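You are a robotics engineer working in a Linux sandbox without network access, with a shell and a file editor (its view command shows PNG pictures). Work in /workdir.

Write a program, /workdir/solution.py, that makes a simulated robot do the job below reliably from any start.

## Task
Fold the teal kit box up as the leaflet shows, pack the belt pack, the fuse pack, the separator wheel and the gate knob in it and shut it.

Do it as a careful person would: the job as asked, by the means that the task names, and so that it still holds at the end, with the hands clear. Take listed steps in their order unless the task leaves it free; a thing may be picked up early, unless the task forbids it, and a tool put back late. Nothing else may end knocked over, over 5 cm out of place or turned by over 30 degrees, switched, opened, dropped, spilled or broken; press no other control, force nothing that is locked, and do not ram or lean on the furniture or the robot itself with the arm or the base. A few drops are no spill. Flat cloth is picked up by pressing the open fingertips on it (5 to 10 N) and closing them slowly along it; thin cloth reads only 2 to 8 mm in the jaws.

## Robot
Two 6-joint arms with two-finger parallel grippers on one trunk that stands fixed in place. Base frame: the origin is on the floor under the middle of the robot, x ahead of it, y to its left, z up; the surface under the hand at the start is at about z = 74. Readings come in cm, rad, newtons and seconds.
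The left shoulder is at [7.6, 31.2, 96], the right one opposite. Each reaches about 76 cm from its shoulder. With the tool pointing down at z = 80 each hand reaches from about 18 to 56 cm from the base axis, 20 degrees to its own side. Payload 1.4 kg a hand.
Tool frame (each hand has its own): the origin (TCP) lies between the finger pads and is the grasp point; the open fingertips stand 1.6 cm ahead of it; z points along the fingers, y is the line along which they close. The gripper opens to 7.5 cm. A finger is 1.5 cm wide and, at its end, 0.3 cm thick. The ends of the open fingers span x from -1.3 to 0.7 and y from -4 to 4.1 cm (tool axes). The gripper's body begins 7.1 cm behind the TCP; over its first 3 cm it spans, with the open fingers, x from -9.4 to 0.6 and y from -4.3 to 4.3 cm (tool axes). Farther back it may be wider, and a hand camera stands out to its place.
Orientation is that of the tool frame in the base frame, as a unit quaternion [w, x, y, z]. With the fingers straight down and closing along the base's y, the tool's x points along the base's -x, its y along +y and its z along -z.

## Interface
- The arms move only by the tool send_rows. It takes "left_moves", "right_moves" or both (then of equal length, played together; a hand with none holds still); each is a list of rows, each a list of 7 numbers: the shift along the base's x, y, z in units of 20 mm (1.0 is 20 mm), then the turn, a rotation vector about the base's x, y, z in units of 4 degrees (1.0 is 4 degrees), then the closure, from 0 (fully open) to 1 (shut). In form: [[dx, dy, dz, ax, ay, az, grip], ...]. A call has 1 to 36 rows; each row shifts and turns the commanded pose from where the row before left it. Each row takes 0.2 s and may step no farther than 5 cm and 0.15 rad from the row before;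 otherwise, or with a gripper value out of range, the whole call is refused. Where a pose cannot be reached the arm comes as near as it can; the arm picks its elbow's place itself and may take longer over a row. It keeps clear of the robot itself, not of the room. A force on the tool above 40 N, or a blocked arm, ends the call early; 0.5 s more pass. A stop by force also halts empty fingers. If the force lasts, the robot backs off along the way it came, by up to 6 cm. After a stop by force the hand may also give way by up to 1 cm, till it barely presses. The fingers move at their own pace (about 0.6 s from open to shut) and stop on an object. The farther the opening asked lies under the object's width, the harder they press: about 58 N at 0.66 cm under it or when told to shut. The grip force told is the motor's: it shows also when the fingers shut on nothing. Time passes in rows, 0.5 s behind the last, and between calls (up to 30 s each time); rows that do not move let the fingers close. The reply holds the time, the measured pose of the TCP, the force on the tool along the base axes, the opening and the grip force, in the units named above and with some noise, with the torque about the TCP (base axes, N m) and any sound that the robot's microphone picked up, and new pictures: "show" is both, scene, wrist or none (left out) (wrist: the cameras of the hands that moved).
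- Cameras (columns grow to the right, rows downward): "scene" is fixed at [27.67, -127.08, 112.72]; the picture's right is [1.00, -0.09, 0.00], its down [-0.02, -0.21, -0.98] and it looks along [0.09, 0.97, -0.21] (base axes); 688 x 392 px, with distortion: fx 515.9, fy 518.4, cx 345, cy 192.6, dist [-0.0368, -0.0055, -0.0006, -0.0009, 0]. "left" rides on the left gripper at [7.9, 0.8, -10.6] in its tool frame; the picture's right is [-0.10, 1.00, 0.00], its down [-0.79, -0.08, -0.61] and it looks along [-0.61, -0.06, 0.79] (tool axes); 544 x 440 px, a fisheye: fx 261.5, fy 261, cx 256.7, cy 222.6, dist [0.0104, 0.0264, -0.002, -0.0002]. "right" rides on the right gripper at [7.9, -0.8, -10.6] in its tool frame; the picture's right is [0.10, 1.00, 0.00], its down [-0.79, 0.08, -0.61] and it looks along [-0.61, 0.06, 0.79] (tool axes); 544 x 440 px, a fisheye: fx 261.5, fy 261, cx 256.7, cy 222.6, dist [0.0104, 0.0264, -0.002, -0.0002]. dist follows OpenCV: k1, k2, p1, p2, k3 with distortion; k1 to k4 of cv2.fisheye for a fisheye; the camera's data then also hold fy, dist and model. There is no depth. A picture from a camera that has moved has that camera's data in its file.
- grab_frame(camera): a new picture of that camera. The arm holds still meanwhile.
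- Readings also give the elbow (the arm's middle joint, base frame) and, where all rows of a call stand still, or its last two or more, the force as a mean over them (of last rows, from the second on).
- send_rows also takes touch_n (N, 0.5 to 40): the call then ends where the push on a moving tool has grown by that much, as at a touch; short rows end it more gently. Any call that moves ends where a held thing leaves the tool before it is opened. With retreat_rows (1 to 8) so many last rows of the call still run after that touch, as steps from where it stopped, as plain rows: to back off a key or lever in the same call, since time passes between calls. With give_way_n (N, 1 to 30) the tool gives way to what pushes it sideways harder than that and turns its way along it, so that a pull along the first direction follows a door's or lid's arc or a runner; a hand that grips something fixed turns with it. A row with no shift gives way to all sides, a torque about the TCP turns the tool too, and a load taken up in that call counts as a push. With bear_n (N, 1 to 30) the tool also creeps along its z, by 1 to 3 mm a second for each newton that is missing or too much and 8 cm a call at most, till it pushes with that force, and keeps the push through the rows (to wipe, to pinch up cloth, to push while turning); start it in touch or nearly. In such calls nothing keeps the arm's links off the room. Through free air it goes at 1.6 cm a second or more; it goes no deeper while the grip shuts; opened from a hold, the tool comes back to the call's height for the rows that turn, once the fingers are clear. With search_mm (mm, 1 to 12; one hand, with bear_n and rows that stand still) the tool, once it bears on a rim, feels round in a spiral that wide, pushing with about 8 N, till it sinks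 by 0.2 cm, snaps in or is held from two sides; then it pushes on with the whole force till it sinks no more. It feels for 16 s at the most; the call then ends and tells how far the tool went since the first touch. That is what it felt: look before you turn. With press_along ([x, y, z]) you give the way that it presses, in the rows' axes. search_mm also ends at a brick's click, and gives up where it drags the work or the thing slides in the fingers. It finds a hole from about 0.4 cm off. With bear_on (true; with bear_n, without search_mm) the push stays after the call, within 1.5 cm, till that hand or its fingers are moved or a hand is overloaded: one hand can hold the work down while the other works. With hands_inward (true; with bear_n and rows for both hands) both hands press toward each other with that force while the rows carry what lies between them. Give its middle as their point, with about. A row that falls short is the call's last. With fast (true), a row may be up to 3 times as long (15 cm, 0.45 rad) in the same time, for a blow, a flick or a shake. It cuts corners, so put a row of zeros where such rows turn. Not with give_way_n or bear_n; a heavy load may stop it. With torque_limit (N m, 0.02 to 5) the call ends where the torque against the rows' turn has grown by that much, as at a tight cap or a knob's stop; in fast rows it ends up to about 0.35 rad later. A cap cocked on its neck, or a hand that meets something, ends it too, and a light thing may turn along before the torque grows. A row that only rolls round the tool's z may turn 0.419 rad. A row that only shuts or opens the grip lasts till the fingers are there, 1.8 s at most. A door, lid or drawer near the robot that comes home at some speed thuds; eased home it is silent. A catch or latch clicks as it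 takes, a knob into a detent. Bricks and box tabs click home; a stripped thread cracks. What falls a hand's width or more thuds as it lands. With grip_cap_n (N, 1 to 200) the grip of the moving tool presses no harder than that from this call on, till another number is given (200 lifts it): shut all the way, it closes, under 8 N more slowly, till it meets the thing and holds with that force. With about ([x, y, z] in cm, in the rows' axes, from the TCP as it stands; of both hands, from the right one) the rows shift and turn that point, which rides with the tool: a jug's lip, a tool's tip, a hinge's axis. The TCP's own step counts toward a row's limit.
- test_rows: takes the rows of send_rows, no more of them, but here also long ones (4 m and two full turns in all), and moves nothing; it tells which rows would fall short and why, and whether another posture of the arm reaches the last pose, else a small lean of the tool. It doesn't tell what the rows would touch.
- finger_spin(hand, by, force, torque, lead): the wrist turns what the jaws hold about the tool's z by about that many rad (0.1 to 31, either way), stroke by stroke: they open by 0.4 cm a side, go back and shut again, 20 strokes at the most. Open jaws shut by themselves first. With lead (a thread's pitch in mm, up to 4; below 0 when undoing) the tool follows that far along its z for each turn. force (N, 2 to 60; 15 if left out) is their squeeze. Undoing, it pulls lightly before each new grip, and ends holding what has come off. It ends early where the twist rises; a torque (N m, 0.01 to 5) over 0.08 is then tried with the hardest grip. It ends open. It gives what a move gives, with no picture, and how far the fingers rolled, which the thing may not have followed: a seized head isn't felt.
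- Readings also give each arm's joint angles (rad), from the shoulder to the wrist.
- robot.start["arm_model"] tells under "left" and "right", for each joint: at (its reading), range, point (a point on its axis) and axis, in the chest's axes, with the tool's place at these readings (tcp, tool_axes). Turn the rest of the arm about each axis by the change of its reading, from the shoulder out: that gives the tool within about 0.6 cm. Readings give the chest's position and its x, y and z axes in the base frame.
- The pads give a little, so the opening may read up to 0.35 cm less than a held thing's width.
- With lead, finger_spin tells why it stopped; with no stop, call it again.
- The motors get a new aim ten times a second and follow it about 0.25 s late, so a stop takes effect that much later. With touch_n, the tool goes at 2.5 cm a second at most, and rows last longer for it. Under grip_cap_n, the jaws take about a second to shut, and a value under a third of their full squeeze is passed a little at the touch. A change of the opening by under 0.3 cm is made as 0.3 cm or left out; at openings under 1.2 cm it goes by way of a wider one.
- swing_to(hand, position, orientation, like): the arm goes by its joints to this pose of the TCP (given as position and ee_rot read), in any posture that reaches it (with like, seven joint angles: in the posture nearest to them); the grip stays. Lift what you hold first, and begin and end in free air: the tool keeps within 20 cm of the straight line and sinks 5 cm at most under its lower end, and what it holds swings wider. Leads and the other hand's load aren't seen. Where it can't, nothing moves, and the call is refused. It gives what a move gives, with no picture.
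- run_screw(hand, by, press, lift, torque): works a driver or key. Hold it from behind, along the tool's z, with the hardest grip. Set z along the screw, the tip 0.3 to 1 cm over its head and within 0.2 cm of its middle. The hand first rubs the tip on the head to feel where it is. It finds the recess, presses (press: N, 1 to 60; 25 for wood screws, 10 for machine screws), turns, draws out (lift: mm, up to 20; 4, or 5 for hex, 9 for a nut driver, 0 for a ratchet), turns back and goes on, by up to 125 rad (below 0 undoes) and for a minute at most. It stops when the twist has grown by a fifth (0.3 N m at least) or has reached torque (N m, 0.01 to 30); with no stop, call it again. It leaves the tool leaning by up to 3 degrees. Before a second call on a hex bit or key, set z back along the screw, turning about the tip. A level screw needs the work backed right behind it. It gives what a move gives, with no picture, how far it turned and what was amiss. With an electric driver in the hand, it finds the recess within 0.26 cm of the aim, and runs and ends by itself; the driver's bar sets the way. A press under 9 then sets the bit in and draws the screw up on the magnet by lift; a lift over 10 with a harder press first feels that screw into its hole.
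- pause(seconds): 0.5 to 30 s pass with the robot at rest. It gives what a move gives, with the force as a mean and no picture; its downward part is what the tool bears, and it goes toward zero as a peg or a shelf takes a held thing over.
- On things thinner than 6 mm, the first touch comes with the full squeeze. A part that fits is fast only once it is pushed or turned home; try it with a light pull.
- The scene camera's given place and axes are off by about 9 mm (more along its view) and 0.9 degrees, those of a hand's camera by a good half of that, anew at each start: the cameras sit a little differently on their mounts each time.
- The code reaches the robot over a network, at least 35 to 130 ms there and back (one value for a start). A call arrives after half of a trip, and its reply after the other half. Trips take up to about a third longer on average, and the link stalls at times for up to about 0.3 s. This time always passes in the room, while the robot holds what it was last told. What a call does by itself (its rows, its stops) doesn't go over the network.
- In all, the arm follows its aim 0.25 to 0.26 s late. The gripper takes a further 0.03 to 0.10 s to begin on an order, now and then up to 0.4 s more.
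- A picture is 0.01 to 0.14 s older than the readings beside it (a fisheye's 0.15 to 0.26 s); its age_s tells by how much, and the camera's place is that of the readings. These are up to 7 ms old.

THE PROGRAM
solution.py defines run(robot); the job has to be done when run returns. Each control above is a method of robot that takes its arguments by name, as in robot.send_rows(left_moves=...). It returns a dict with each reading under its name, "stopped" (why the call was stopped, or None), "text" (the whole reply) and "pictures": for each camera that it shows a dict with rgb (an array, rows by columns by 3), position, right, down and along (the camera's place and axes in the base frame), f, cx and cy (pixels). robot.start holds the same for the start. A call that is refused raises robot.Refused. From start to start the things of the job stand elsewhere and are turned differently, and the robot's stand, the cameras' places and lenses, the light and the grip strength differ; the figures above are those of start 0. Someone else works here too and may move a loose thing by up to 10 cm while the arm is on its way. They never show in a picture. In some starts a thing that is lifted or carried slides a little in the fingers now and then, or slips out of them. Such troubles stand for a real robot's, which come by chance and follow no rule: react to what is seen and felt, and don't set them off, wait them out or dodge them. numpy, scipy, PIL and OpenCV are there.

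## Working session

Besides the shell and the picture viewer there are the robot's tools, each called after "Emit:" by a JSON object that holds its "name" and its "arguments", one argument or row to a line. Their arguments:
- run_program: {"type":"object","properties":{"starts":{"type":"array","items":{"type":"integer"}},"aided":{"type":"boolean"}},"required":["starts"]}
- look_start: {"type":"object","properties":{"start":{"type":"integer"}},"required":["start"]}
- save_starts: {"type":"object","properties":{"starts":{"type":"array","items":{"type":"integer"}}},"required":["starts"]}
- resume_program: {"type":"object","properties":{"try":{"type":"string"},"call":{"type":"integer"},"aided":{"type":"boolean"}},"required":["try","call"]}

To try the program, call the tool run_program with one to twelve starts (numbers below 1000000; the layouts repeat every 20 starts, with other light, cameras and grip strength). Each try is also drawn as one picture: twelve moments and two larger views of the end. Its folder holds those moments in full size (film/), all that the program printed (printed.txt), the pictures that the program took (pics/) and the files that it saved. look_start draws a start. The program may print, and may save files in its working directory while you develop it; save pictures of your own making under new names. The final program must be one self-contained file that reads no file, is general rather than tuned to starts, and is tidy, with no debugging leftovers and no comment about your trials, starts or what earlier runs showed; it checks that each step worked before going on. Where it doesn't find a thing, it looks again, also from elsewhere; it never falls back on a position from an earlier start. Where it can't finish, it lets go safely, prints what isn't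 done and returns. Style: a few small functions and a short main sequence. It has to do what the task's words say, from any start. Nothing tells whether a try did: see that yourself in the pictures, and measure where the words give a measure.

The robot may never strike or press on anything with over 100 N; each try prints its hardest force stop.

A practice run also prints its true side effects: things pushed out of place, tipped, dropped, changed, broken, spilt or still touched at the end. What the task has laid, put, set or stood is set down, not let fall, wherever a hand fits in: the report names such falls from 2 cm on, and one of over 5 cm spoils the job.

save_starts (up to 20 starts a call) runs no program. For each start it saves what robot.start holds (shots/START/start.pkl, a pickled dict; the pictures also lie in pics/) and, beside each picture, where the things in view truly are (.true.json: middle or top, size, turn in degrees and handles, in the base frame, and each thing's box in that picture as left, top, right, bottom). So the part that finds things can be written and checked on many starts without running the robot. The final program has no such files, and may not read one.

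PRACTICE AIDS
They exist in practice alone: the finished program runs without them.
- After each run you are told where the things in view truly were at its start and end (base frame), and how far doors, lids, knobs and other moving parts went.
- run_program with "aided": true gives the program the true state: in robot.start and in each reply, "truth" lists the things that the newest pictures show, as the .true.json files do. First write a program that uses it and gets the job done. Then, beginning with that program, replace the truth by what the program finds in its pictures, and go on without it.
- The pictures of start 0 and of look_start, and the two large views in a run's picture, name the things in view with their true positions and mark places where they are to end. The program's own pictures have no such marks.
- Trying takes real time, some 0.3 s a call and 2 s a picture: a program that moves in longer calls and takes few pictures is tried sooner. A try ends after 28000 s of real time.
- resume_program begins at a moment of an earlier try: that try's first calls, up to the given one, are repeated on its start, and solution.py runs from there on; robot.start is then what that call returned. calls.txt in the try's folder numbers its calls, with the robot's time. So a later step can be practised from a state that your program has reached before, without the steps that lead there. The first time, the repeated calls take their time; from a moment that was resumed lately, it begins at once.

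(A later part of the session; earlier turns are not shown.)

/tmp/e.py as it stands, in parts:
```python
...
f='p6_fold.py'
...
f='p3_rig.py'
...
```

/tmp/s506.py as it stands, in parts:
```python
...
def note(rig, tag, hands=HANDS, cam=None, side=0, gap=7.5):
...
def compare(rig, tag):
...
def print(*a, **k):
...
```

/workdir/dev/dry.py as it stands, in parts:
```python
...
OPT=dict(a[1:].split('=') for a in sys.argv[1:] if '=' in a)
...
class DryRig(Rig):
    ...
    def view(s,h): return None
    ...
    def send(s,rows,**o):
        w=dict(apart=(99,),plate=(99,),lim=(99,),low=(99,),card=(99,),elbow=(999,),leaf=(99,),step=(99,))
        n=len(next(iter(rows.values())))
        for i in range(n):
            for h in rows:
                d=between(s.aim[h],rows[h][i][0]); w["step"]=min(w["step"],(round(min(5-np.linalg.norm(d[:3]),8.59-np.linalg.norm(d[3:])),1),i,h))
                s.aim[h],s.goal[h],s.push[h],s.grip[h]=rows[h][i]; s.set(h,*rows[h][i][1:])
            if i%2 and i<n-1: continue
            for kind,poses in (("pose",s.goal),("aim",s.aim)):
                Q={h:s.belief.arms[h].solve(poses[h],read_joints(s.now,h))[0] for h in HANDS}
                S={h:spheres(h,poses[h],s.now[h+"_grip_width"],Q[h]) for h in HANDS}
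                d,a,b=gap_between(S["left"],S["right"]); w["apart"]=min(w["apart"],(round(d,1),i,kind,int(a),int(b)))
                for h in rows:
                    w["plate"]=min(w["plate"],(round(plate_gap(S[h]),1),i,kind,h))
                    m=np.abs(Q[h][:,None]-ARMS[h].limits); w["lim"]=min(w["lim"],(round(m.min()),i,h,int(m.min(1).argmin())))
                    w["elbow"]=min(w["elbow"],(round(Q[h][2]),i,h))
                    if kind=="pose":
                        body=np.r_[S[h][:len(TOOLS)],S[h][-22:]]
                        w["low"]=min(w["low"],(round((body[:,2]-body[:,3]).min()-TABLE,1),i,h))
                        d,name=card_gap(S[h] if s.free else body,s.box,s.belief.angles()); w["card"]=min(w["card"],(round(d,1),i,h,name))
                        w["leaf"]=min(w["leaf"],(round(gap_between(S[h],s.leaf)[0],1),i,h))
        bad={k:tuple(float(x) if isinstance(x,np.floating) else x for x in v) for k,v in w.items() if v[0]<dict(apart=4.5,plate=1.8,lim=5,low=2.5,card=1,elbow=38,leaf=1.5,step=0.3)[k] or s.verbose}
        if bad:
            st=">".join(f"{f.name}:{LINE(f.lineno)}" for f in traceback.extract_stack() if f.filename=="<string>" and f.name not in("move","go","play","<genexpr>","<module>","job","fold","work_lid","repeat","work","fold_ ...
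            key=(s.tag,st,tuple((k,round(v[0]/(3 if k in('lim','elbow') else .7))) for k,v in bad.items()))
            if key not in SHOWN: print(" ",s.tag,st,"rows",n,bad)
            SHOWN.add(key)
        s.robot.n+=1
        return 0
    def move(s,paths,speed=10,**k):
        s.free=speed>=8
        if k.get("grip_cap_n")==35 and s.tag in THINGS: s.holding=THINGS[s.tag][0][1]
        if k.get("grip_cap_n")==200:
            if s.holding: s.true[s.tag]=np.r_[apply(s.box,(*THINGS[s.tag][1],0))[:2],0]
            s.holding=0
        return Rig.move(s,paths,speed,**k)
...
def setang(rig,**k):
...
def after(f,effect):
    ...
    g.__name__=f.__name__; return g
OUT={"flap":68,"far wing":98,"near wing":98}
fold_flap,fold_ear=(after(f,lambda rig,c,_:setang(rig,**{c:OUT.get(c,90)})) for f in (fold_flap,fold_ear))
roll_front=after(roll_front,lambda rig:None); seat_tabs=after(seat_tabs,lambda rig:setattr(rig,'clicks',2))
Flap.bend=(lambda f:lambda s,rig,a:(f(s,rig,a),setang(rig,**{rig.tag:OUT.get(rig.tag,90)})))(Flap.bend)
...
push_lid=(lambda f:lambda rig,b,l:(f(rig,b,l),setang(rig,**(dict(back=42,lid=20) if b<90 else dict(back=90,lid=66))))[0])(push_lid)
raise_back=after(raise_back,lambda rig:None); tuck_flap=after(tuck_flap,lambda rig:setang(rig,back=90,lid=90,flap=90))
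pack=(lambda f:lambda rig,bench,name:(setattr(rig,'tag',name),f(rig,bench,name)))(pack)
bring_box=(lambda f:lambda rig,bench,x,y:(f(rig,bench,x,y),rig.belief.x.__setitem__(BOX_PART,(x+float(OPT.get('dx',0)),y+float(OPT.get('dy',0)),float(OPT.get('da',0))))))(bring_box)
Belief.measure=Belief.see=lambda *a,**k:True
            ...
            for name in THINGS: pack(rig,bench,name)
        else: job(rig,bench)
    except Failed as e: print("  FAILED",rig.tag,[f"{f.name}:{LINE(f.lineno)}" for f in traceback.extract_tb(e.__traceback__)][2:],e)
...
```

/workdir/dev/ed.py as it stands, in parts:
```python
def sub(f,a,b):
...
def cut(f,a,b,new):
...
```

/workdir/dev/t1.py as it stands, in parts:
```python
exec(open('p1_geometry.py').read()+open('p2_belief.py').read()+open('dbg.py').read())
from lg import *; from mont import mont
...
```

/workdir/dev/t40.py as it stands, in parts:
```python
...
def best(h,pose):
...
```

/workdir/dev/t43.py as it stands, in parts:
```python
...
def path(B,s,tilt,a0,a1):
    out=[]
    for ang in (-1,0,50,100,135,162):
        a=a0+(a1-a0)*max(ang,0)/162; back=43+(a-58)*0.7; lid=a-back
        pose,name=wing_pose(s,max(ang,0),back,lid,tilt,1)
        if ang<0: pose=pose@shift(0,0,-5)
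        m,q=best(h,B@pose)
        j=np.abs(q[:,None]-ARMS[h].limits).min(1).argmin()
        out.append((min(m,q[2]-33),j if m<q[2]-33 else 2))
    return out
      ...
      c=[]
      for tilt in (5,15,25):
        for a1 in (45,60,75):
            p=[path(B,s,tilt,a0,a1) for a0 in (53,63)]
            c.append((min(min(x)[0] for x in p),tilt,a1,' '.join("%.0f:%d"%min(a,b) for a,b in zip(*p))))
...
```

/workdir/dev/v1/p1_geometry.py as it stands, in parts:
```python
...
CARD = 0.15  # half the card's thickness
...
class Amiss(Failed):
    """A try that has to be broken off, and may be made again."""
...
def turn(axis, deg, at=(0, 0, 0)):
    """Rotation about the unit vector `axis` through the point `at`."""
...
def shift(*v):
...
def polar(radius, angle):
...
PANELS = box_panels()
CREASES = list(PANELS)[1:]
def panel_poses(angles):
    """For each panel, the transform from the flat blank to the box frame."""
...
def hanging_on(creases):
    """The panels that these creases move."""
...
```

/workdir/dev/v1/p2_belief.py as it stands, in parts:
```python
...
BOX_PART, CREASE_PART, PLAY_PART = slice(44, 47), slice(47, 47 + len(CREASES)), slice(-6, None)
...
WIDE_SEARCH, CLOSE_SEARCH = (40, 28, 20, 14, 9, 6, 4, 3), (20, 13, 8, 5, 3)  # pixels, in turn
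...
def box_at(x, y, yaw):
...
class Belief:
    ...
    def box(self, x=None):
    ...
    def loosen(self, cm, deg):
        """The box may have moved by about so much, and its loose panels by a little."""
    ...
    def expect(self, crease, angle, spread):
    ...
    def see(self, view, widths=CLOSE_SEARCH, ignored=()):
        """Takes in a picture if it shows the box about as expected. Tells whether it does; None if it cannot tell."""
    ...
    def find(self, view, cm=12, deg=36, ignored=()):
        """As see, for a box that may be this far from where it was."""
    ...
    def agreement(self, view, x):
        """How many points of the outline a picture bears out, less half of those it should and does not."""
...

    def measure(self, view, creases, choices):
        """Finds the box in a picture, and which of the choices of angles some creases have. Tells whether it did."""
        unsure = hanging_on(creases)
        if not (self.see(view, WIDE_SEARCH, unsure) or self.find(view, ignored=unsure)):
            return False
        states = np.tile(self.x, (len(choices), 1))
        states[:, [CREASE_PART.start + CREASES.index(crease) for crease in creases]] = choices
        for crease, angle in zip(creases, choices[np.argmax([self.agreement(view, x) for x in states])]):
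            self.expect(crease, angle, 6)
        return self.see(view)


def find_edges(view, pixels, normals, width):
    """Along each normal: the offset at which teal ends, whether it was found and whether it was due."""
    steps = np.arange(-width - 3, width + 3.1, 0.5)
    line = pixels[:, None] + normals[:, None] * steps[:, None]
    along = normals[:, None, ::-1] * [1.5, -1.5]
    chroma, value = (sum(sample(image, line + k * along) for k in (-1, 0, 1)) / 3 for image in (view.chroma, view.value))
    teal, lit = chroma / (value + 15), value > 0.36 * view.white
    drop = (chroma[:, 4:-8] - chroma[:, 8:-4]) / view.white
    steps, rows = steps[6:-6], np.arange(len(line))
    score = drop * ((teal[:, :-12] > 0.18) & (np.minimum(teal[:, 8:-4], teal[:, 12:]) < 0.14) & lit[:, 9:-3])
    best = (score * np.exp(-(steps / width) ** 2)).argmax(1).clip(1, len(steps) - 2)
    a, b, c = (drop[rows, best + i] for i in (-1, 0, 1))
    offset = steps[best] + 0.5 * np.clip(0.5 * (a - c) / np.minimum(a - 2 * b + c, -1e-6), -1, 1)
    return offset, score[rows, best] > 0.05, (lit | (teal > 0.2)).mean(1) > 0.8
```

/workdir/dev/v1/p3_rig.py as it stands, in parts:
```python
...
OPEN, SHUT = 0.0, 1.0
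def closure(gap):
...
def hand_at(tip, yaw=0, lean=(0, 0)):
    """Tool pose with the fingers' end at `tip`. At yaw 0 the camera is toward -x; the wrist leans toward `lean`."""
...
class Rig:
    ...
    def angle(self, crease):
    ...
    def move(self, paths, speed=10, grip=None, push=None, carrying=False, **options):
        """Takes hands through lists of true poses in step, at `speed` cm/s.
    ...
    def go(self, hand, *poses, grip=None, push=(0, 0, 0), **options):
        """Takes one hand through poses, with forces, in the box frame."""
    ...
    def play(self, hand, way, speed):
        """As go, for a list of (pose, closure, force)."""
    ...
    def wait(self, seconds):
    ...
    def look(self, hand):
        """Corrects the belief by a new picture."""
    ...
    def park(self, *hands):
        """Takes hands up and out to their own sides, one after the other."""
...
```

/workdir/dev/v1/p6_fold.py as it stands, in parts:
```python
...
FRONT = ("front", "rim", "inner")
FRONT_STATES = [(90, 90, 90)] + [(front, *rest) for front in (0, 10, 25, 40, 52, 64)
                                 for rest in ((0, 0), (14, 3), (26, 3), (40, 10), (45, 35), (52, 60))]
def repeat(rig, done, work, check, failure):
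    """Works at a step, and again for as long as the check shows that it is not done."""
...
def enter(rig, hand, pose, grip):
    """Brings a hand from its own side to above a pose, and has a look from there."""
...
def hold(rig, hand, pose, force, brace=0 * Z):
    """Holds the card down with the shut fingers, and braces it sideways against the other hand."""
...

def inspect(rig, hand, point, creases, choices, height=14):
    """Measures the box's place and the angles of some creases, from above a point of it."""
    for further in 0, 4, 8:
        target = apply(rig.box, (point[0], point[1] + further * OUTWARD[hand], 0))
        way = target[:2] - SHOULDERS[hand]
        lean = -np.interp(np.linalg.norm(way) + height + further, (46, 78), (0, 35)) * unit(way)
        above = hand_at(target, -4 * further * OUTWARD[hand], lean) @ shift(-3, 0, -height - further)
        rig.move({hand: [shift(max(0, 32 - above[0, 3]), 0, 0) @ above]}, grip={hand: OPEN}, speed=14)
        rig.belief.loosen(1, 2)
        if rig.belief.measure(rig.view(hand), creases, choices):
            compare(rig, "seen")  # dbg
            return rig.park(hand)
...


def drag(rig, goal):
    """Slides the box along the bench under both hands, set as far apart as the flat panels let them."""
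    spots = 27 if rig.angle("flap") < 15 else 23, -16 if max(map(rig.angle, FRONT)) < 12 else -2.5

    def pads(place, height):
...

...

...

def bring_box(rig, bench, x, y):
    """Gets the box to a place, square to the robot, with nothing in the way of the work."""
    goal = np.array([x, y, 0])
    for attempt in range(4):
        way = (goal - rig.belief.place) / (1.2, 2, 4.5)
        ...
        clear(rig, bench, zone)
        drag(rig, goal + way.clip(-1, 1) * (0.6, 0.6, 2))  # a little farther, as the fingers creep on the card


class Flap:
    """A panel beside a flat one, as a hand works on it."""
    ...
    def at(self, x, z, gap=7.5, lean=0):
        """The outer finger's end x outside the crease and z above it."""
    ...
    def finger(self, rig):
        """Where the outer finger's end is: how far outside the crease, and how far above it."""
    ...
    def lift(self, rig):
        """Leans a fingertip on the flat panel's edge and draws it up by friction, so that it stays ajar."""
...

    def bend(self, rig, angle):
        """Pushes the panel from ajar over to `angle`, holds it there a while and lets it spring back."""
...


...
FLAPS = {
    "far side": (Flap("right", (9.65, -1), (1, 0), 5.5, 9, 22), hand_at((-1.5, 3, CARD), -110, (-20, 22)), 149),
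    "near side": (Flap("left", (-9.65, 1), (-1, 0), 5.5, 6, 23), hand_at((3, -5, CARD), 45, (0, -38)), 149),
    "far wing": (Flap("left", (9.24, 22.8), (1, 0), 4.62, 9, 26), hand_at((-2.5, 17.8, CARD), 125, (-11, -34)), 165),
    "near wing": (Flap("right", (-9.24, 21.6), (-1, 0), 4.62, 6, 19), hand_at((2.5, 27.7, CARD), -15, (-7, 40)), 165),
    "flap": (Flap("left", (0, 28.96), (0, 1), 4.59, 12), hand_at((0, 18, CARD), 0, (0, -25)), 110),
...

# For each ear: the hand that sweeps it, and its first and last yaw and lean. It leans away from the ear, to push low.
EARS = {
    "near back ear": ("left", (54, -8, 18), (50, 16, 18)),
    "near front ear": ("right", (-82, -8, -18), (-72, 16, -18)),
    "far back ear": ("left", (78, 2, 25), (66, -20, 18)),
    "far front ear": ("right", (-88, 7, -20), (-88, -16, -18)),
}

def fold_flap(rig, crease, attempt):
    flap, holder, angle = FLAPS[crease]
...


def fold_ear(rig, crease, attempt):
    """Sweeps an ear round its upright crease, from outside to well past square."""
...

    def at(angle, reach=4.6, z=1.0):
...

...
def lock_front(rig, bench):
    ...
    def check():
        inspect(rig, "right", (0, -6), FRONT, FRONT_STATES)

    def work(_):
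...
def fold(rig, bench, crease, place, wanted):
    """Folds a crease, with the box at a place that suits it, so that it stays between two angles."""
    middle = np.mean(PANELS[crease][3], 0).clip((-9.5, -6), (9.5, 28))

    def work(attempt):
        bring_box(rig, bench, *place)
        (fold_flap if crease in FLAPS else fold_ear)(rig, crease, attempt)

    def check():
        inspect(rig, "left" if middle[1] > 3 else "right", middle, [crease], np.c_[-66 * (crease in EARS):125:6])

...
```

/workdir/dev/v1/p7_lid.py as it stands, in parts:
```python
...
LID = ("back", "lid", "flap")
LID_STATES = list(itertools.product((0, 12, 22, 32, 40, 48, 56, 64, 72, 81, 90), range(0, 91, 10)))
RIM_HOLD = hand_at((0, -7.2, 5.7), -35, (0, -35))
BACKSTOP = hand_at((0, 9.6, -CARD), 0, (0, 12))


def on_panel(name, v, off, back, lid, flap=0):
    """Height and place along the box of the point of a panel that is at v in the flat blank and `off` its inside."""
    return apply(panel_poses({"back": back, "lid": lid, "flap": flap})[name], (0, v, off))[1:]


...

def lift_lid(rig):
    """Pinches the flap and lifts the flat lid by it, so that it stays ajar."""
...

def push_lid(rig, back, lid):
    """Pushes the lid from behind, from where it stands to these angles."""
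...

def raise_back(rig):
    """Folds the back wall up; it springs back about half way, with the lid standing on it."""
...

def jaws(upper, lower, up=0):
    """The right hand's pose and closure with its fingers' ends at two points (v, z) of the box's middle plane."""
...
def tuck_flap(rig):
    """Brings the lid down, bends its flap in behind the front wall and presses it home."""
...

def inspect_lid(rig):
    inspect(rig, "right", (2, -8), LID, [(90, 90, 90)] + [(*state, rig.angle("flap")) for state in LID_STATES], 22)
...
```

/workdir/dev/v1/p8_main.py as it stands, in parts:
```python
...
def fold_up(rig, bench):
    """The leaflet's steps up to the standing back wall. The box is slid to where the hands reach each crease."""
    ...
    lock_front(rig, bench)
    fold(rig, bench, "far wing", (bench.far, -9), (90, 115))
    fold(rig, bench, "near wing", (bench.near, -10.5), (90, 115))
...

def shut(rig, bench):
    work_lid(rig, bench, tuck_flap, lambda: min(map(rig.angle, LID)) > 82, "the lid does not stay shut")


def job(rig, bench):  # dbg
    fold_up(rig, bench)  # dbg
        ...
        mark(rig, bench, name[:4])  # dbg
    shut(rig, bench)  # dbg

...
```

```bash
cd /workdir/dev; grep -h "^edge" ../runs/0[67]*/out.txt | cut -c1-48 | sort | uniq -c | sort -k3 -n | awk '{print $3,$5,$7,$9}' | uniq | tr '\n' ';'; cat ed.py
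python3 - <<'EOF'
from ed import *
# ---- p6
sub('p6_fold.py', '''    spots = 27 if rig.angle("flap") < 15 else 23, -16 if max(map(rig.angle, FRONT)) < 12 else -2.5
''', '''    spots = 27, -16 if max(map(rig.angle, FRONT)) < 12 else -2.5
''')
sub('p6_fold.py', '''def bring_box(rig, bench, x, y):
    """Gets the box to a place, square to the robot, with nothing in the way of the work."""
    goal = np.array([x, y, 0])
''', '''def haul(rig, goal):
    """Slides the box along the bench by its locked front wall."""
    grasp = hand_at((-0.8, -7.83, 4.2), 0, (-6, 0))
    enter(rig, "right", grasp, 0.5)
    rig.go("right", grasp, speed=5)
    rig.go("right", grasp, grip=SHUT, grip_cap_n=20)
    note(rig, f"wall {rig.now['right_grip_width']}", ["right"])  # dbg
    rig.move({"right": [box_at(*place) @ grasp for place in np.linspace(rig.belief.place, goal, 4)]}, speed=3)
    rig.belief.x[BOX_PART] = goal
    rig.go("right", *[grasp] * 4, grip=0.5, grip_cap_n=200)
    rig.go("right", shift(0, 0, 6) @ grasp, speed=6)
    rig.belief.loosen(1, 3)
    rig.look("right")
    compare(rig, "hauled")  # dbg
    rig.park("right")


def bring_box(rig, bench, x, y, yaw=0):
    """Gets the box to a place, with nothing in the way of the work."""
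    goal = np.array([x, y, yaw])
''')
sub('p6_fold.py', '''        drag(rig, goal + way.clip(-1, 1) * (0.6, 0.6, 2))  # a little farther, as the fingers creep on the card
''', '''        (haul if rig.angle("front") > 80 else drag)(rig, goal + way.clip(-1, 1) * (0.6, 0.6, 2))  # the hands fall a little short
''')
cut('p6_fold.py', '''    def bend(self, rig, angle):''', '''# For each ear:''', '''    def stand(self, rig):
        """Pushes the panel from ajar to nearly upright."""
        length = self.length
        rig.go(self.hand, self.at(length + 1, 2.2), self.at(length + 0.9, 0.1), grip=OPEN, push=[0 * Z, -2 * Z], speed=5)
        rig.go(self.hand, *[self.at(*polar(length, a) - (0, 1.1)) for a in (17, 30, 45, 60, 70)], push=-4 * self.out, speed=4)

    def bend(self, rig, angle):
        """Pushes the panel on over to `angle`, holds it there a while and lets it spring back."""
        hand, length, height = self.hand, self.length, self.length - 2
        rig.go(hand, self.at(0.8, height, 6, 4), self.at(0, height, 4.5, 8), grip=[0.2, 0.4], push=-4 * self.out, speed=4)
        x = height / np.tan(np.radians(115))
        for push in 2, 4, 6, 8:
            rig.go(hand, self.at(x, height, 3, 10), grip=0.6, push=-push * self.out, speed=4)
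            note(rig, "over", [hand], side=self.side, cam=hand)  # dbg
            if self.finger(rig)[0] < x + 0.5:
                break
        rig.go(hand, self.at(*polar(length - 1.7, 135), 3, 10), push=-0.55 * push * self.out - 3 * Z, speed=4)
        for more in range(-8, 15, 2):  # the finger has to push down now, or it would slide off the edge
            rig.go(hand, self.at(*polar(length - 1.7, angle + more), 3, 10), speed=2,
                   push=-0.3 * push * self.out - (6.5 + more / 4) * Z)
            if np.angle(self.finger(rig) @ (1, 1j), deg=True) % 360 > angle - 5:
                break
        note(rig, f"down {more}", [hand], side=self.side, cam=hand)  # dbg
        rig.wait(8)
        note(rig, "bent", [hand], side=self.side, cam=hand)  # dbg
        rig.go(hand, self.at(x, height, 3, 10), self.at(0, height, 4, 5), self.at(2, height, 5), self.at(2, length + 1.5, 5),
               grip=[0.6, closure(4), closure(5), closure(5)], speed=5)


# For each side wall: how it is worked on, and how the other hand holds the card.
SIDES = {
    "far side": (Flap("right", (9.65, -1), (1, 0), 5.5, 9, 22), hand_at((-1.5, 3, CARD), -110, (-20, 22))),
    "near side": (Flap("left", (-9.65, 1), (-1, 0), 5.5, 6, 23), hand_at((3, -5, CARD), 45, (0, -38))),
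}
''')
cut('p6_fold.py', '''def fold_flap(rig, crease, attempt):''', '''def fold_ear(''', '''def fold_side(rig, crease, attempt):
    flap, holder = SIDES[crease]
    for hand in "right", "left":
        if hand == flap.hand:
            enter(rig, hand, flap.at(flap.length + 1, 0), OPEN)
        else:
            hold(rig, hand, holder, 24, 5 * flap.out)
    if rig.angle(crease) < 14:
        flap.lift(rig)
    flap.stand(rig)
    flap.bend(rig, 149 + (rig.angle(crease) > 62) * (3 + 2 * attempt))
    for ear in hanging_on([crease])[1:]:  # the flat panels bend a side's ears outward as it goes over
        rig.belief.expect(ear, -22, 10)
    rig.park("left", "right")


''')
sub('p6_fold.py', '(fold_flap if crease in FLAPS else fold_ear)', '(fold_side if crease in SIDES else fold_ear)')
sub('p6_fold.py', "np.mean(PANELS[crease][3], 0).clip((-9.5, -6), (9.5, 28))", "np.mean(PANELS[crease][3], 0).clip((-9.5, -6), (9.5, 28))")
EOF
grep -n "def fold_ear" -B4 p6_fold.py | head; grep -n "For each ear" -B5 p6_fold.py
```

```text
15.0 57.0 37.0 42.0;15.0 63.0 37.0 42.0;15.0 57.0 37.0 42.0;15.0 60.0 37.0 42.0;16.0 54.0 36.0 39.5;16.0 57.0 37.0 42.0;16.0 59.0 37.0 42.0;16.0 63.0 37.0 42.0;16.0 58.0 37.0 42.0;16.0 60.0 37.0 42.0;17.0 63.0 37.0 42.0;17.0 65.0 37.0 42.0;18.0 66.0 37.0 42.0;19.0 59.0 37.0 42.0;19.0 60.0 37.0 42.0;19.0 61.0 37.0 42.0;19.0 64.0 37.0 42.0;20.0 65.0 37.0 42.0;20.0 69.0 37.0 42.0;21.0 69.0 37.0 42.0;26.0 64.0 37.0 44.0;26.0 71.0 37.0 44.0;30.0 75.0 37.0 48.0;def sub(f,a,b):
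    s=open(f).read(); assert s.count(a)==1,(f,s.count(a),a); open(f,'w').write(s.replace(a,b))
def cut(f,a,b,new):
    s=open(f).read(); i=s.index(a); j=s.index(b,i) if b else len(s); open(f,'w').write(s[:i]+new+s[j:])
227-        rig.belief.expect(ear, -22, 10)
228-    rig.park("left", "right")
229-
230-
231:def fold_ear(rig, crease, attempt):
201-# For each side wall: how it is worked on, and how the other hand holds the card.
202-SIDES = {
203-    "far side": (Flap("right", (9.65, -1), (1, 0), 5.5, 9, 22), hand_at((-1.5, 3, CARD), -110, (-20, 22))),
204-    "near side": (Flap("left", (-9.65, 1), (-1, 0), 5.5, 6, 23), hand_at((3, -5, CARD), 45, (0, -38))),
205-}
206:# For each ear: the hand that sweeps it, and its first and last yaw and lean. It leans away from the ear, to push low.
```

```bash
cd /workdir/dev; python3 - <<'EOF'
from ed import *
sub('p6_fold.py', '''}
# For each ear:''', '''}
# For each ear:''')
cut('p7_lid.py', 'def lift_lid(rig):', 'def push_lid(', '''def pinched(panel, back, lid, angle, drawn=0):
    """The left hand's pose as it pinches the lid's flap or a wing from above, or is drawn back from there."""
    (u, v), yaw, lean = PINCHES[panel]
    pose = panel_poses({"back": back, "lid": lid, panel: angle})[panel] @ shift(u, v, 0) @ turn(X, -90)
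    return pose @ hand_at((0, 0, 0), yaw, (lean, 0)) @ shift(0, 0, -drawn)


def pinch_flat_lid(rig):
    """Tips the flat lid's flap up off the bench and pinches it. Gives the angles that the lid then has."""
    flap = Flap("left", (0, 28.96), (0, 1), 4.59, 12)
    enter(rig, "left", flap.at(flap.length + 1, 0), OPEN)
    hold(rig, "right", hand_at((0, 18, CARD), 0, (0, -25)), 24, 5 * flap.out)
    if rig.angle("flap") < 14:
        flap.lift(rig)
    flap.stand(rig)
    pose = pinched("flap", 0, 0, 65)
    rig.play("left", [(pose @ shift(0, -gap / 2, 0), closure(gap), 0 * Z) for gap in (6.5, 5, 3.5, 2, 1)], 2)
    rig.go("left", pose, grip=SHUT, grip_cap_n=30)
    note(rig, f"pinched {rig.now['left_grip_width']}", ["left"], cam="right")  # dbg
    rig.belief.expect("flap", 65, 5)
    rig.park("right")
    hold(rig, "right", RIM_HOLD, 12)
    return 0, 0, 65


def pinch_raised_lid(rig, panel):
    """Pinches the flap or a wing of the raised lid. Gives the angles that the lid then has."""
    hold(rig, "right", RIM_HOLD, 12)
    enter(rig, "left", pinched(panel, *map(rig.angle, ("back", "lid", panel)), 6), OPEN)
    angles = [*map(rig.angle, ("back", "lid", panel))]
    rig.go("left", pinched(panel, *angles, 6), pinched(panel, *angles), speed=5)
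    note(rig, "astride", ["left"], cam="left scene")  # dbg
    rig.go("left", pinched(panel, *angles), grip=SHUT, grip_cap_n=50)
    note(rig, f"pinched {rig.now['left_grip_width']}", ["left"], cam="left")  # dbg
    return angles


def fold_aloft(rig, crease, attempt):
    """Folds the back wall, a wing or the flap: the left hand turns the card that it pinches, the right one holds the box."""
    panel, bent, rest = BENDS[crease]
    start = pinch_flat_lid(rig) if rig.angle("back") < 12 else pinch_raised_lid(rig, panel)
    if rig.now["left_grip_width"] < 0.12:
        raise Amiss("the fingers missed the card")
    rig.go("left", *[pinched(panel, *angles) for angles in np.linspace(start, bent, 13)], speed=4)
    note(rig, "bent", ["left"], cam="left right scene")  # dbg
    rig.wait(8)
    rig.go("left", *[pinched(panel, *angles) for angles in np.linspace(bent, rest, 6)], speed=4)
    rig.go("left", *[pinched(panel, *rest)] * 4, grip=closure(3), grip_cap_n=200)
    rig.go("left", pinched(panel, *rest, 6), speed=5)
    note(rig, "released", ["left"], cam="left right")  # dbg
    for name, angle in zip(("back", "lid", panel), rest):
        rig.belief.expect(name, angle, 8)
    rig.park("left", "right")


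''')
cut('p7_lid.py', 'def raise_back(rig):', 'def jaws(', '')
sub('p7_lid.py', '''BACKSTOP = hand_at((0, 9.6, -CARD), 0, (0, 12))
''', '''BACKSTOP = hand_at((0, 9.6, -CARD), 0, (0, 12))
# Where in the blank the fingers' end pinches a panel, with the hand's yaw and lean.
PINCHES = {"flap": ((0, 31.2), 0, 0), "far wing": ((12.6, 24.9), 0, 10), "near wing": ((-12.6, 24.9), 180, -15)}
# For each crease: the panel to pinch, and the angles of back wall, lid and panel when bent and when let go.
BENDS = {"back": ("flap", (90, 30, -10), (43, 10, 10)), "flap": ("flap", (15, 0, 108), (38, 10, 55)),
         "far wing": ("far wing", (52, 20, 158), (43, 14, 100)), "near wing": ("near wing", (43, 15, 158), (43, 14, 100))}
''')
cut('p7_lid.py', 'def inspect_lid(rig):', None, '''def inspect_lid(rig, *panels):
    """Measures the box's place and the angles of back wall and lid, and of some panels on the lid."""
    inspect(rig, "right", (2, -8), [(LID, [(90, 90, 90)] + [(*state, rig.angle("flap")) for state in LID_STATES]),
                                    *[([panel], np.c_[-12:130:6]) for panel in panels]], 22)


def fold_lid(rig, bench, crease, place, wanted):
    """Folds the back wall, a wing or the flap, with the box at a place that suits it, so that it stays between two angles."""
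    def work(attempt):
        bring_box(rig, bench, *place)
        fold_aloft(rig, crease, attempt)

    repeat(rig, lambda: wanted[0] < rig.angle(crease) < wanted[1], work, lambda: inspect_lid(rig, BENDS[crease][0]),
           f"the {crease} does not stay folded")
''')
sub('p6_fold.py', 'def inspect(rig, hand, point, creases, choices, height=14):', 'def inspect(rig, hand, point, questions, height=14):')
sub('p6_fold.py', '''        if rig.belief.measure(rig.view(hand), creases, choices):''', '''        if rig.belief.measure(rig.view(hand), questions):''')
sub('p6_fold.py', 'inspect(rig, "right", (0, -6), FRONT, FRONT_STATES)', 'inspect(rig, "right", (0, -6), [(FRONT, FRONT_STATES)])')
sub('p6_fold.py', 'middle, [crease], np.c_[-66 * (crease in EARS):125:6])', 'middle, [([crease], np.c_[-66 * (crease in EARS):125:6])])')
cut('p2_belief.py', '    def measure(self', 'def find_edges(', '''    def measure(self, view, questions):
        """Finds the box in a picture and answers questions: some creases, and the angles that they may have.

        Tells whether the picture bears the answers out.
        """
        unsure = hanging_on([crease for creases, _ in questions for crease in creases])
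        if not (self.see(view, WIDE_SEARCH, unsure) or self.find(view, ignored=unsure)):
            return False
        for creases, choices in questions:
            states = np.tile(self.x, (len(choices), 1))
            states[:, [CREASE_PART.start + CREASES.index(crease) for crease in creases]] = choices
            for crease, angle in zip(creases, choices[np.argmax([self.agreement(view, x) for x in states])]):
                self.expect(crease, angle, 6)
        return self.see(view)


''')
cut('p8_main.py', '''    fold(rig, bench, "far wing"''', 'def job(', '''    fold_lid(rig, bench, "back", (39, -8), (30, 92))
    for wing in "far wing", "near wing":
        fold_lid(rig, bench, wing, (38, -9, 20), (90, 125))
    fold_lid(rig, bench, "flap", (38, -4), (45, 90))


def shut(rig):
    repeat(rig, lambda: min(map(rig.angle, LID)) > 82, lambda _: tuck_flap(rig), lambda: inspect_lid(rig), "the lid does not stay shut")


''')
sub('p8_main.py', '    shut(rig, bench)  # dbg', '    shut(rig)  # dbg')
sub('p8_main.py', '        shut(rig, bench)\n', '        shut(rig)\n')
# dry
cut('dry.py', 'OUT={"flap"', 'roll_front=after', '''OUT={"flap":55,"far wing":98,"near wing":98}
fold_side,fold_ear=(after(f,lambda rig,c,_:setang(rig,**{c:OUT.get(c,90)})) for f in (fold_side,fold_ear))
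fold_aloft=after(fold_aloft,lambda rig,c,_:setang(rig,back=43+float(OPT.get('db',0)),lid=12))
''')
sub('dry.py', "raise_back=after(raise_back,lambda rig:None); ", "")
sub('dry.py', "lambda rig,bench,x,y:(f(rig,bench,x,y),", "lambda rig,bench,x,y,a=0:(f(rig,bench,x,y,a),")
sub('dry.py', "float(OPT.get('da',0))", "a+float(OPT.get('da',0))")
sub('dry.py', '''        if k.get("grip_cap_n")==200:''', '''        if k.get("grip_cap_n") in (30,50): s.holding=0.3
        if k.get("grip_cap_n")==200:''')
sub('dry.py', "if s.holding: s.true", "if s.holding>1: s.true")
sub('dry.py', '"work_lid",', '"fold_lid",')
sub('dry.py', '''        else: job(rig,bench)''', '''        elif "-lid" in sys.argv:
            bring_box(rig,bench,bench.far,-11.5); rig.belief.x[BOX_PART]=bench.far,-9,0
            setang(rig,**{c:90 for c in CREASES if c not in hanging_on(["back"])}); setang(rig,**{c:90 for c in EARS}); rig.clicks=2; print("-----"); fold_up(rig,bench)
        else: job(rig,bench)''')
EOF
./dry.py 3 -lid | sed -n '/-----/,$p' | cut -c1-230
```

```text
-----
  start bring_box:121>haul:98 rows 1 {'card': (-0.3, 0, 'right', 'front')}
  back fold_aloft:69>pinch_flat_lid:42>lift:166 rows 6 {'apart': (3.3, 5, 'aim', 24, 11)}
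  back fold_aloft:69>pinch_flat_lid:42>lift:170 rows 8 {'apart': (4.1, 0, 'aim', 24, 11)}
  back fold_aloft:69>pinch_flat_lid:43>stand:176 rows 12 {'apart': (3.8, 11, 'aim', 28, 11)}
  back fold_aloft:69>pinch_flat_lid:50>hold:36 rows 2 {'card': (0.2, 1, 'right', 'front')}
Again: a place is out of the left arm's reach.
  back trying:205>withdraw:193 rows 4 {'card': (0.6, 0, 'left', 'flap')}
  back trying:205>withdraw:195>park:178 rows 13 {'card': (-0.3, 0, 'left', 'flap')}
  back trying:205>withdraw:193 rows 6 {'card': (-0.4, 0, 'right', 'front')}
  back trying:205>withdraw:195>park:178 rows 17 {'card': (0.4, 0, 'right', 'front')}
  back fold_aloft:69>pinch_flat_lid:46 rows 1 {'card': (-0.2, 0, 'left', 'flap')}
Again: a place is out of the left arm's reach.
Again: a place is out of the left arm's reach.
Again: a place is out of the left arm's reach.
Again: a place is out of the left arm's reach.
Again: a place is out of the left arm's reach.
  FAILED back ['fold_lid:151', 'repeat:23'] the back does not stay folded
  calls 176
```

```bash
cd /workdir/dev; cat > t44.py <<'EOF'
exec(open('t40.py').read().split("import sys")[0])
for place in (39,-8,0),(38,-4,0),(38,-4,10),(38,-9,20),(36,-8,10):
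    B=box_at(*place); print(place)
    for back,lid in (60,10),(90,0),(90,15),(90,30),(90,40):
        row=[]
        for lean in (30,20,10,0,-10,-20):
            m,q=best('left',B@pinched('flap',back,lid,90-back-lid-lean)); row.append("%3.0f:%d e%3.0f"%(m,np.abs(q[:,None]-ARMS['left'].limits).min(1).argmin(),q[2]))
        print('  ',back,lid,*row,sep=' | ')
EOF
python3 t44.py
```

```text
(39, -8, 0)
   | 60 | 10 |  23:3 e 83 |  16:3 e 75 |   8:3 e 65 |  -1:3 e 53 | -10:3 e 26 |  -9:3 e  8
   | 90 | 0 |  22:3 e 71 |  11:3 e 57 |  -2:3 e 36 |  -4:3 e  4 |  -8:3 e  4 | -11:3 e  4
   | 90 | 15 |  23:3 e 65 |   9:3 e 47 |  -2:3 e 13 |  -5:3 e  4 |  -8:2 e  4 | -11:2 e  4
   | 90 | 30 |  25:3 e 61 |   7:3 e 37 |  -2:3 e  4 |  -5:2 e  4 |  -8:2 e  4 | -10:3 e  4
   | 90 | 40 |  27:3 e 59 |   7:3 e 31 |  -2:3 e  4 |  -5:2 e  4 |  -7:3 e  4 | -10:3 e  4
(38, -4, 0)
   | 60 | 10 |  22:3 e 88 |  17:3 e 82 |  11:3 e 75 |   4:3 e 67 |  -2:3 e 56 | -10:3 e 36
   | 90 | 0 |  23:3 e 79 |  14:3 e 69 |   3:3 e 56 |  -6:3 e 34 |  -7:3 e  9 | -11:3 e  6
   | 90 | 15 |  25:3 e 76 |  14:3 e 63 |   0:3 e 46 | -10:3 e 26 |  -8:2 e  4 | -11:3 e  4
   | 90 | 30 |  29:3 e 73 |  15:3 e 58 |  -1:3 e 35 |  -3:3 e  9 |  -8:3 e  4 | -10:3 e  4
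   | 90 | 40 |  31:3 e 72 |  17:3 e 56 |  -2:3 e 27 |  -4:3 e  6 |  -7:3 e  4 | -10:2 e  4
(38, -4, 10)
   | 60 | 10 |  31:3 e103 |  24:3 e 95 |  16:3 e 87 |   7:3 e 77 |  -1:3 e 66 |  -9:3 e 49
   | 90 | 0 |  32:3 e 92 |  21:3 e 80 |   9:3 e 67 |  -3:3 e 49 |  -9:3 e 12 | -11:3 e  7
   | 90 | 15 |  33:3 e 87 |  20:3 e 73 |   6:3 e 56 | -11:3 e 17 |  -8:3 e  7 | -12:2 e  4
   | 90 | 30 |  36:3 e 83 |  21:3 e 67 |   4:3 e 45 |  -2:3 e 11 |  -8:3 e  4 | -11:2 e  4
   | 90 | 40 |  39:3 e 81 |  23:3 e 64 |   3:3 e 39 |  -3:3 e  6 |  -7:3 e  4 | -10:2 e  4
(38, -9, 20)
   | 60 | 10 |  42:3 e113 |  31:3 e102 |  19:3 e 90 |   7:3 e 77 |  -3:3 e 61 | -17:3 e 19
   | 90 | 0 |  40:3 e 96 |  25:3 e 81 |  10:3 e 64 |  -6:3 e 35 |  -6:3 e 11 | -13:3 e  5
   | 90 | 15 |  40:3 e 88 |  24:3 e 71 |   4:3 e 48 |  -3:3 e 11 |  -9:3 e  4 | -12:3 e  4
   | 90 | 30 |  41:3 e 81 |  23:3 e 61 |  -2:3 e 23 |  -5:3 e  5 |  -8:3 e  4 | -11:3 e  4
   | 90 | 40 |  43:3 e 78 |  23:3 e 56 |  -1:3 e  9 |  -5:3 e  4 |  -8:3 e  4 | -10:2 e  4
(36, -8, 10)
   | 60 | 10 |  35:3 e106 |  26:3 e 97 |  17:3 e 87 |   7:3 e 76 |  -2:3 e 63 | -14:3 e 35
   | 90 | 0 |  35:3 e 93 |  22:3 e 80 |   9:3 e 64 |  -4:3 e 42 |  -6:3 e 12 | -12:3 e  5
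   | 90 | 15 |  36:3 e 87 |  21:3 e 71 |   5:3 e 51 |  -9:3 e  5 |  -9:3 e  5 | -12:2 e  4
   | 90 | 30 |  38:3 e 81 |  22:3 e 64 |   1:3 e 37 |  -4:3 e  6 |  -8:2 e  4 | -11:2 e  4
   | 90 | 40 |  40:3 e 79 |  22:3 e 59 |  -2:3 e 22 |  -4:2 e  4 |  -8:2 e  4 | -10:3 e  4
```

```bash
cd /workdir/dev; sed -i 's/for a0 in (53,63)/for a0 in (34,46)/' t43.py; (python3 t43.py "[(38,-9,20),(38,-14,20),(41,-9,15),(41,-14,15),(41,-14,20)]" > /tmp/o1 & python3 t43.py "[(38,-14,12),(38,-18,12),(38,-18,18),(41,-18,12),(41,-18,18)]" > /tmp/o2; wait); cat /tmp/o1 /tmp/o2
```

```text
(38, -9, 20) |  21 t15 a75 [25:3 29:4 26:3 27:3 35:3 21:5] |  -2 t25 a75 [0:2 -2:2 38:2 19:3 12:3 14:3]
(38, -14, 20) |  24 t15 a60 [29:4 29:4 34:3 41:3 48:5 24:5] |   7 t25 a60 [7:2 8:2 41:2 32:3 30:3 37:3]
(41, -9, 15) |   8 t15 a75 [8:3 21:3 12:3 21:3 32:3 11:5] | -11 t25 a75 [-11:2 -10:2 36:2 17:3 4:3 5:3]
(41, -14, 15) |  13 t15 a60 [16:3 28:3 20:3 34:3 38:5 13:5] |  -5 t25 a75 [-5:2 -1:2 46:2 11:3 -2:3 0:3]
(41, -14, 20) |  20 t15 a60 [29:4 29:4 29:3 38:3 45:5 20:5] |   3 t25 a60 [3:2 6:2 42:2 30:3 26:3 32:3]
(38, -14, 12) |  13 t15 a75 [15:3 28:3 13:3 19:3 30:3 15:5] |  -8 t25 a75 [-8:2 -4:2 42:2 14:3 2:3 4:3]
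(38, -18, 12) |  16 t15 a60 [21:3 29:4 21:2 34:3 41:5 16:5] |  -1 t25 a60 [-1:2 4:2 42:2 28:3 22:3 27:3]
(38, -18, 18) |  25 t15 a60 [29:4 30:4 32:3 38:3 49:5 25:5] |  10 t25 a60 [10:2 13:2 48:2 29:3 27:3 35:3]
(41, -18, 12) |  12 t5 a75 [31:4 33:4 19:2 16:2 25:3 12:5] |  -2 t25 a60 [-2:2 4:2 44:2 25:3 17:3 21:3]
(41, -18, 18) |  22 t15 a60 [29:4 30:4 24:2 34:3 46:5 22:5] |   7 t25 a60 [7:2 12:2 49:2 26:3 23:3 30:3]
```

```bash
cd /workdir/dev; sed -i 's/for ang in (-1,0,50/for ang in (-1,15,50/; s/wing_pose(s,max(ang,0)/wing_pose(s,max(ang,15)/; s/for tilt in (5,15,25)/for tilt in (15,22)/' t43.py; (python3 t43.py "[(38,-9,20),(38,-12,20),(38,-12,25),(38,-9,25)]" > /tmp/o1 & python3 t43.py "[(38,-14,15),(36,-12,20),(38,-15,20),(40,-12,25)]" > /tmp/o2; wait); cat /tmp/o1 /tmp/o2
```

```text
(38, -9, 20) |  21 t15 a75 [24:3 33:3 26:3 27:3 35:3 21:5] |   4 t22 a75 [4:2 6:2 36:2 23:3 16:3 18:3]
(38, -12, 20) |  24 t15 a75 [28:3 37:4 27:3 25:3 32:3 24:5] |   8 t22 a75 [8:2 12:2 42:2 21:3 14:3 17:3]
(38, -12, 25) |  29 t15 a60 [33:4 36:4 40:3 44:3 53:5 29:5] |  18 t22 a60 [18:2 19:2 39:2 38:3 38:3 45:3]
(38, -9, 25) |  28 t15 a75 [32:3 37:4 32:3 29:3 34:3 28:5] |  13 t22 a75 [13:2 14:2 40:2 23:3 18:3 22:3]
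(38, -14, 15) |  19 t15 a75 [20:3 29:3 19:3 21:3 30:3 19:5] |   3 t22 a75 [3:2 9:2 42:2 19:3 9:3 11:3]
(36, -12, 20) |  26 t15 a75 [31:3 37:4 30:3 27:3 33:3 26:5] |  11 t22 a75 [11:2 13:2 41:2 22:3 16:3 19:3]
(38, -15, 20) |  25 t15 a60 [32:3 36:4 34:3 40:3 49:5 25:5] |  13 t22 a60 [13:2 17:2 40:2 36:3 34:3 41:3]
(40, -12, 25) |  27 t15 a60 [33:4 36:4 37:3 42:3 51:5 27:5] |  15 t22 a60 [15:2 17:2 39:2 37:3 36:3 43:3]
```

```bash
cd /workdir/dev; python3 - <<'EOF'
from ed import *
sub('p7_lid.py', '''"far wing": ((12.6, 24.9), 0, 10), "near wing": ((-12.6, 24.9), 180, -15)}''', '''"far wing": ((12.6, 24.9), 0, 15), "near wing": ((-12.6, 24.9), 180, -15)}''')
sub('p7_lid.py', '''BENDS = {"back": ("flap", (90, 30, -10), (43, 10, 10)), "flap": ("flap", (15, 0, 108), (38, 10, 55)),
         "far wing": ("far wing", (52, 20, 158), (43, 14, 100)), "near wing": ("near wing", (43, 15, 158), (43, 14, 100))}''',
'''BENDS = {"back": ("flap", (90, 0, -18), (43, 0, 10)), "flap": ("flap", (15, 0, 108), (38, 0, 55)),
         "far wing": ("far wing", (50, 10, 158), (43, 0, 100)), "near wing": ("near wing", (50, 10, 158), (43, 0, 100))}''')
sub('p8_main.py', '(39, -8), (30, 92)', '(38, -5), (30, 92)')
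sub('p8_main.py', '(38, -9, 20)', '(38, -12, 26)')
sub('dry.py', "lid=12))", "lid=0))")
EOF
./dry.py 3 -lid | sed -n '/-----/,$p' | cut -c1-230
```

```text
-----
  start bring_box:121>haul:98 rows 1 {'card': (-0.3, 0, 'right', 'front')}
  back fold_aloft:69>pinch_flat_lid:42>lift:166 rows 6 {'apart': (3.4, 5, 'aim', 24, 11)}
  back fold_aloft:69>pinch_flat_lid:42>lift:170 rows 8 {'apart': (4.2, 0, 'aim', 24, 11)}
  back fold_aloft:69>pinch_flat_lid:43>stand:176 rows 12 {'apart': (3.8, 11, 'aim', 28, 11)}
  back fold_aloft:69>pinch_flat_lid:50>hold:36 rows 2 {'card': (0.2, 1, 'right', 'front')}
  back fold_aloft:81>park:178 rows 20 {'card': (-0.1, 0, 'right', 'front')}
  back bring_box:121>haul:98 rows 1 {'card': (-0.3, 0, 'right', 'front')}
  far wing fold_aloft:69>pinch_raised_lid:56>hold:35>enter:29 rows 13 {'lim': (3, 8, 'right', 3)}
  far wing fold_aloft:69>pinch_raised_lid:56>hold:36 rows 2 {'card': (0.3, 1, 'right', 'front')}
  far wing fold_aloft:69>pinch_raised_lid:61 rows 1 {'card': (-0.2, 0, 'left', 'far wing')}
  far wing fold_aloft:81>park:178 rows 17 {'card': (-0.1, 0, 'right', 'front')}
  near wing fold_aloft:69>pinch_raised_lid:56>hold:35>enter:29 rows 13 {'lim': (3, 8, 'right', 3)}
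  near wing fold_aloft:69>pinch_raised_lid:56>hold:36 rows 2 {'card': (0.3, 1, 'right', 'front')}
  near wing fold_aloft:69>pinch_raised_lid:59 rows 12 {'plate': (-0.8, 11, 'aim', 'left')}
  near wing fold_aloft:69>pinch_raised_lid:61 rows 1 {'plate': (-0.4, 0, 'aim', 'left'), 'card': (-0.2, 0, 'left', 'near wing')}
  near wing fold_aloft:72 rows 36 {'plate': (-0.4, 0, 'aim', 'left')}
  near wing fold_aloft:81>park:178 rows 17 {'card': (-0.1, 0, 'right', 'front')}
  near wing bring_box:121>haul:98 rows 1 {'card': (-0.3, 0, 'right', 'front')}
  flap fold_aloft:69>pinch_raised_lid:56>hold:36 rows 2 {'card': (0.3, 1, 'right', 'front')}
  flap fold_aloft:69>pinch_raised_lid:57>enter:29 rows 11 {'lim': (4, 6, 'left', 3)}
  flap fold_aloft:69>pinch_raised_lid:61 rows 1 {'card': (-0.2, 0, 'left', 'flap')}
  flap fold_aloft:72 rows 25 {'card': (-1.4, 24, 'left', 'far wing')}
  flap fold_aloft:75 rows 15 {'card': (-1.4, 0, 'left', 'far wing')}
  flap fold_aloft:76 rows 4 {'card': (-0.3, 0, 'left', 'flap')}
  flap fold_aloft:81>park:178 rows 22 {'card': (-0.1, 0, 'right', 'front')}
  calls 133
```

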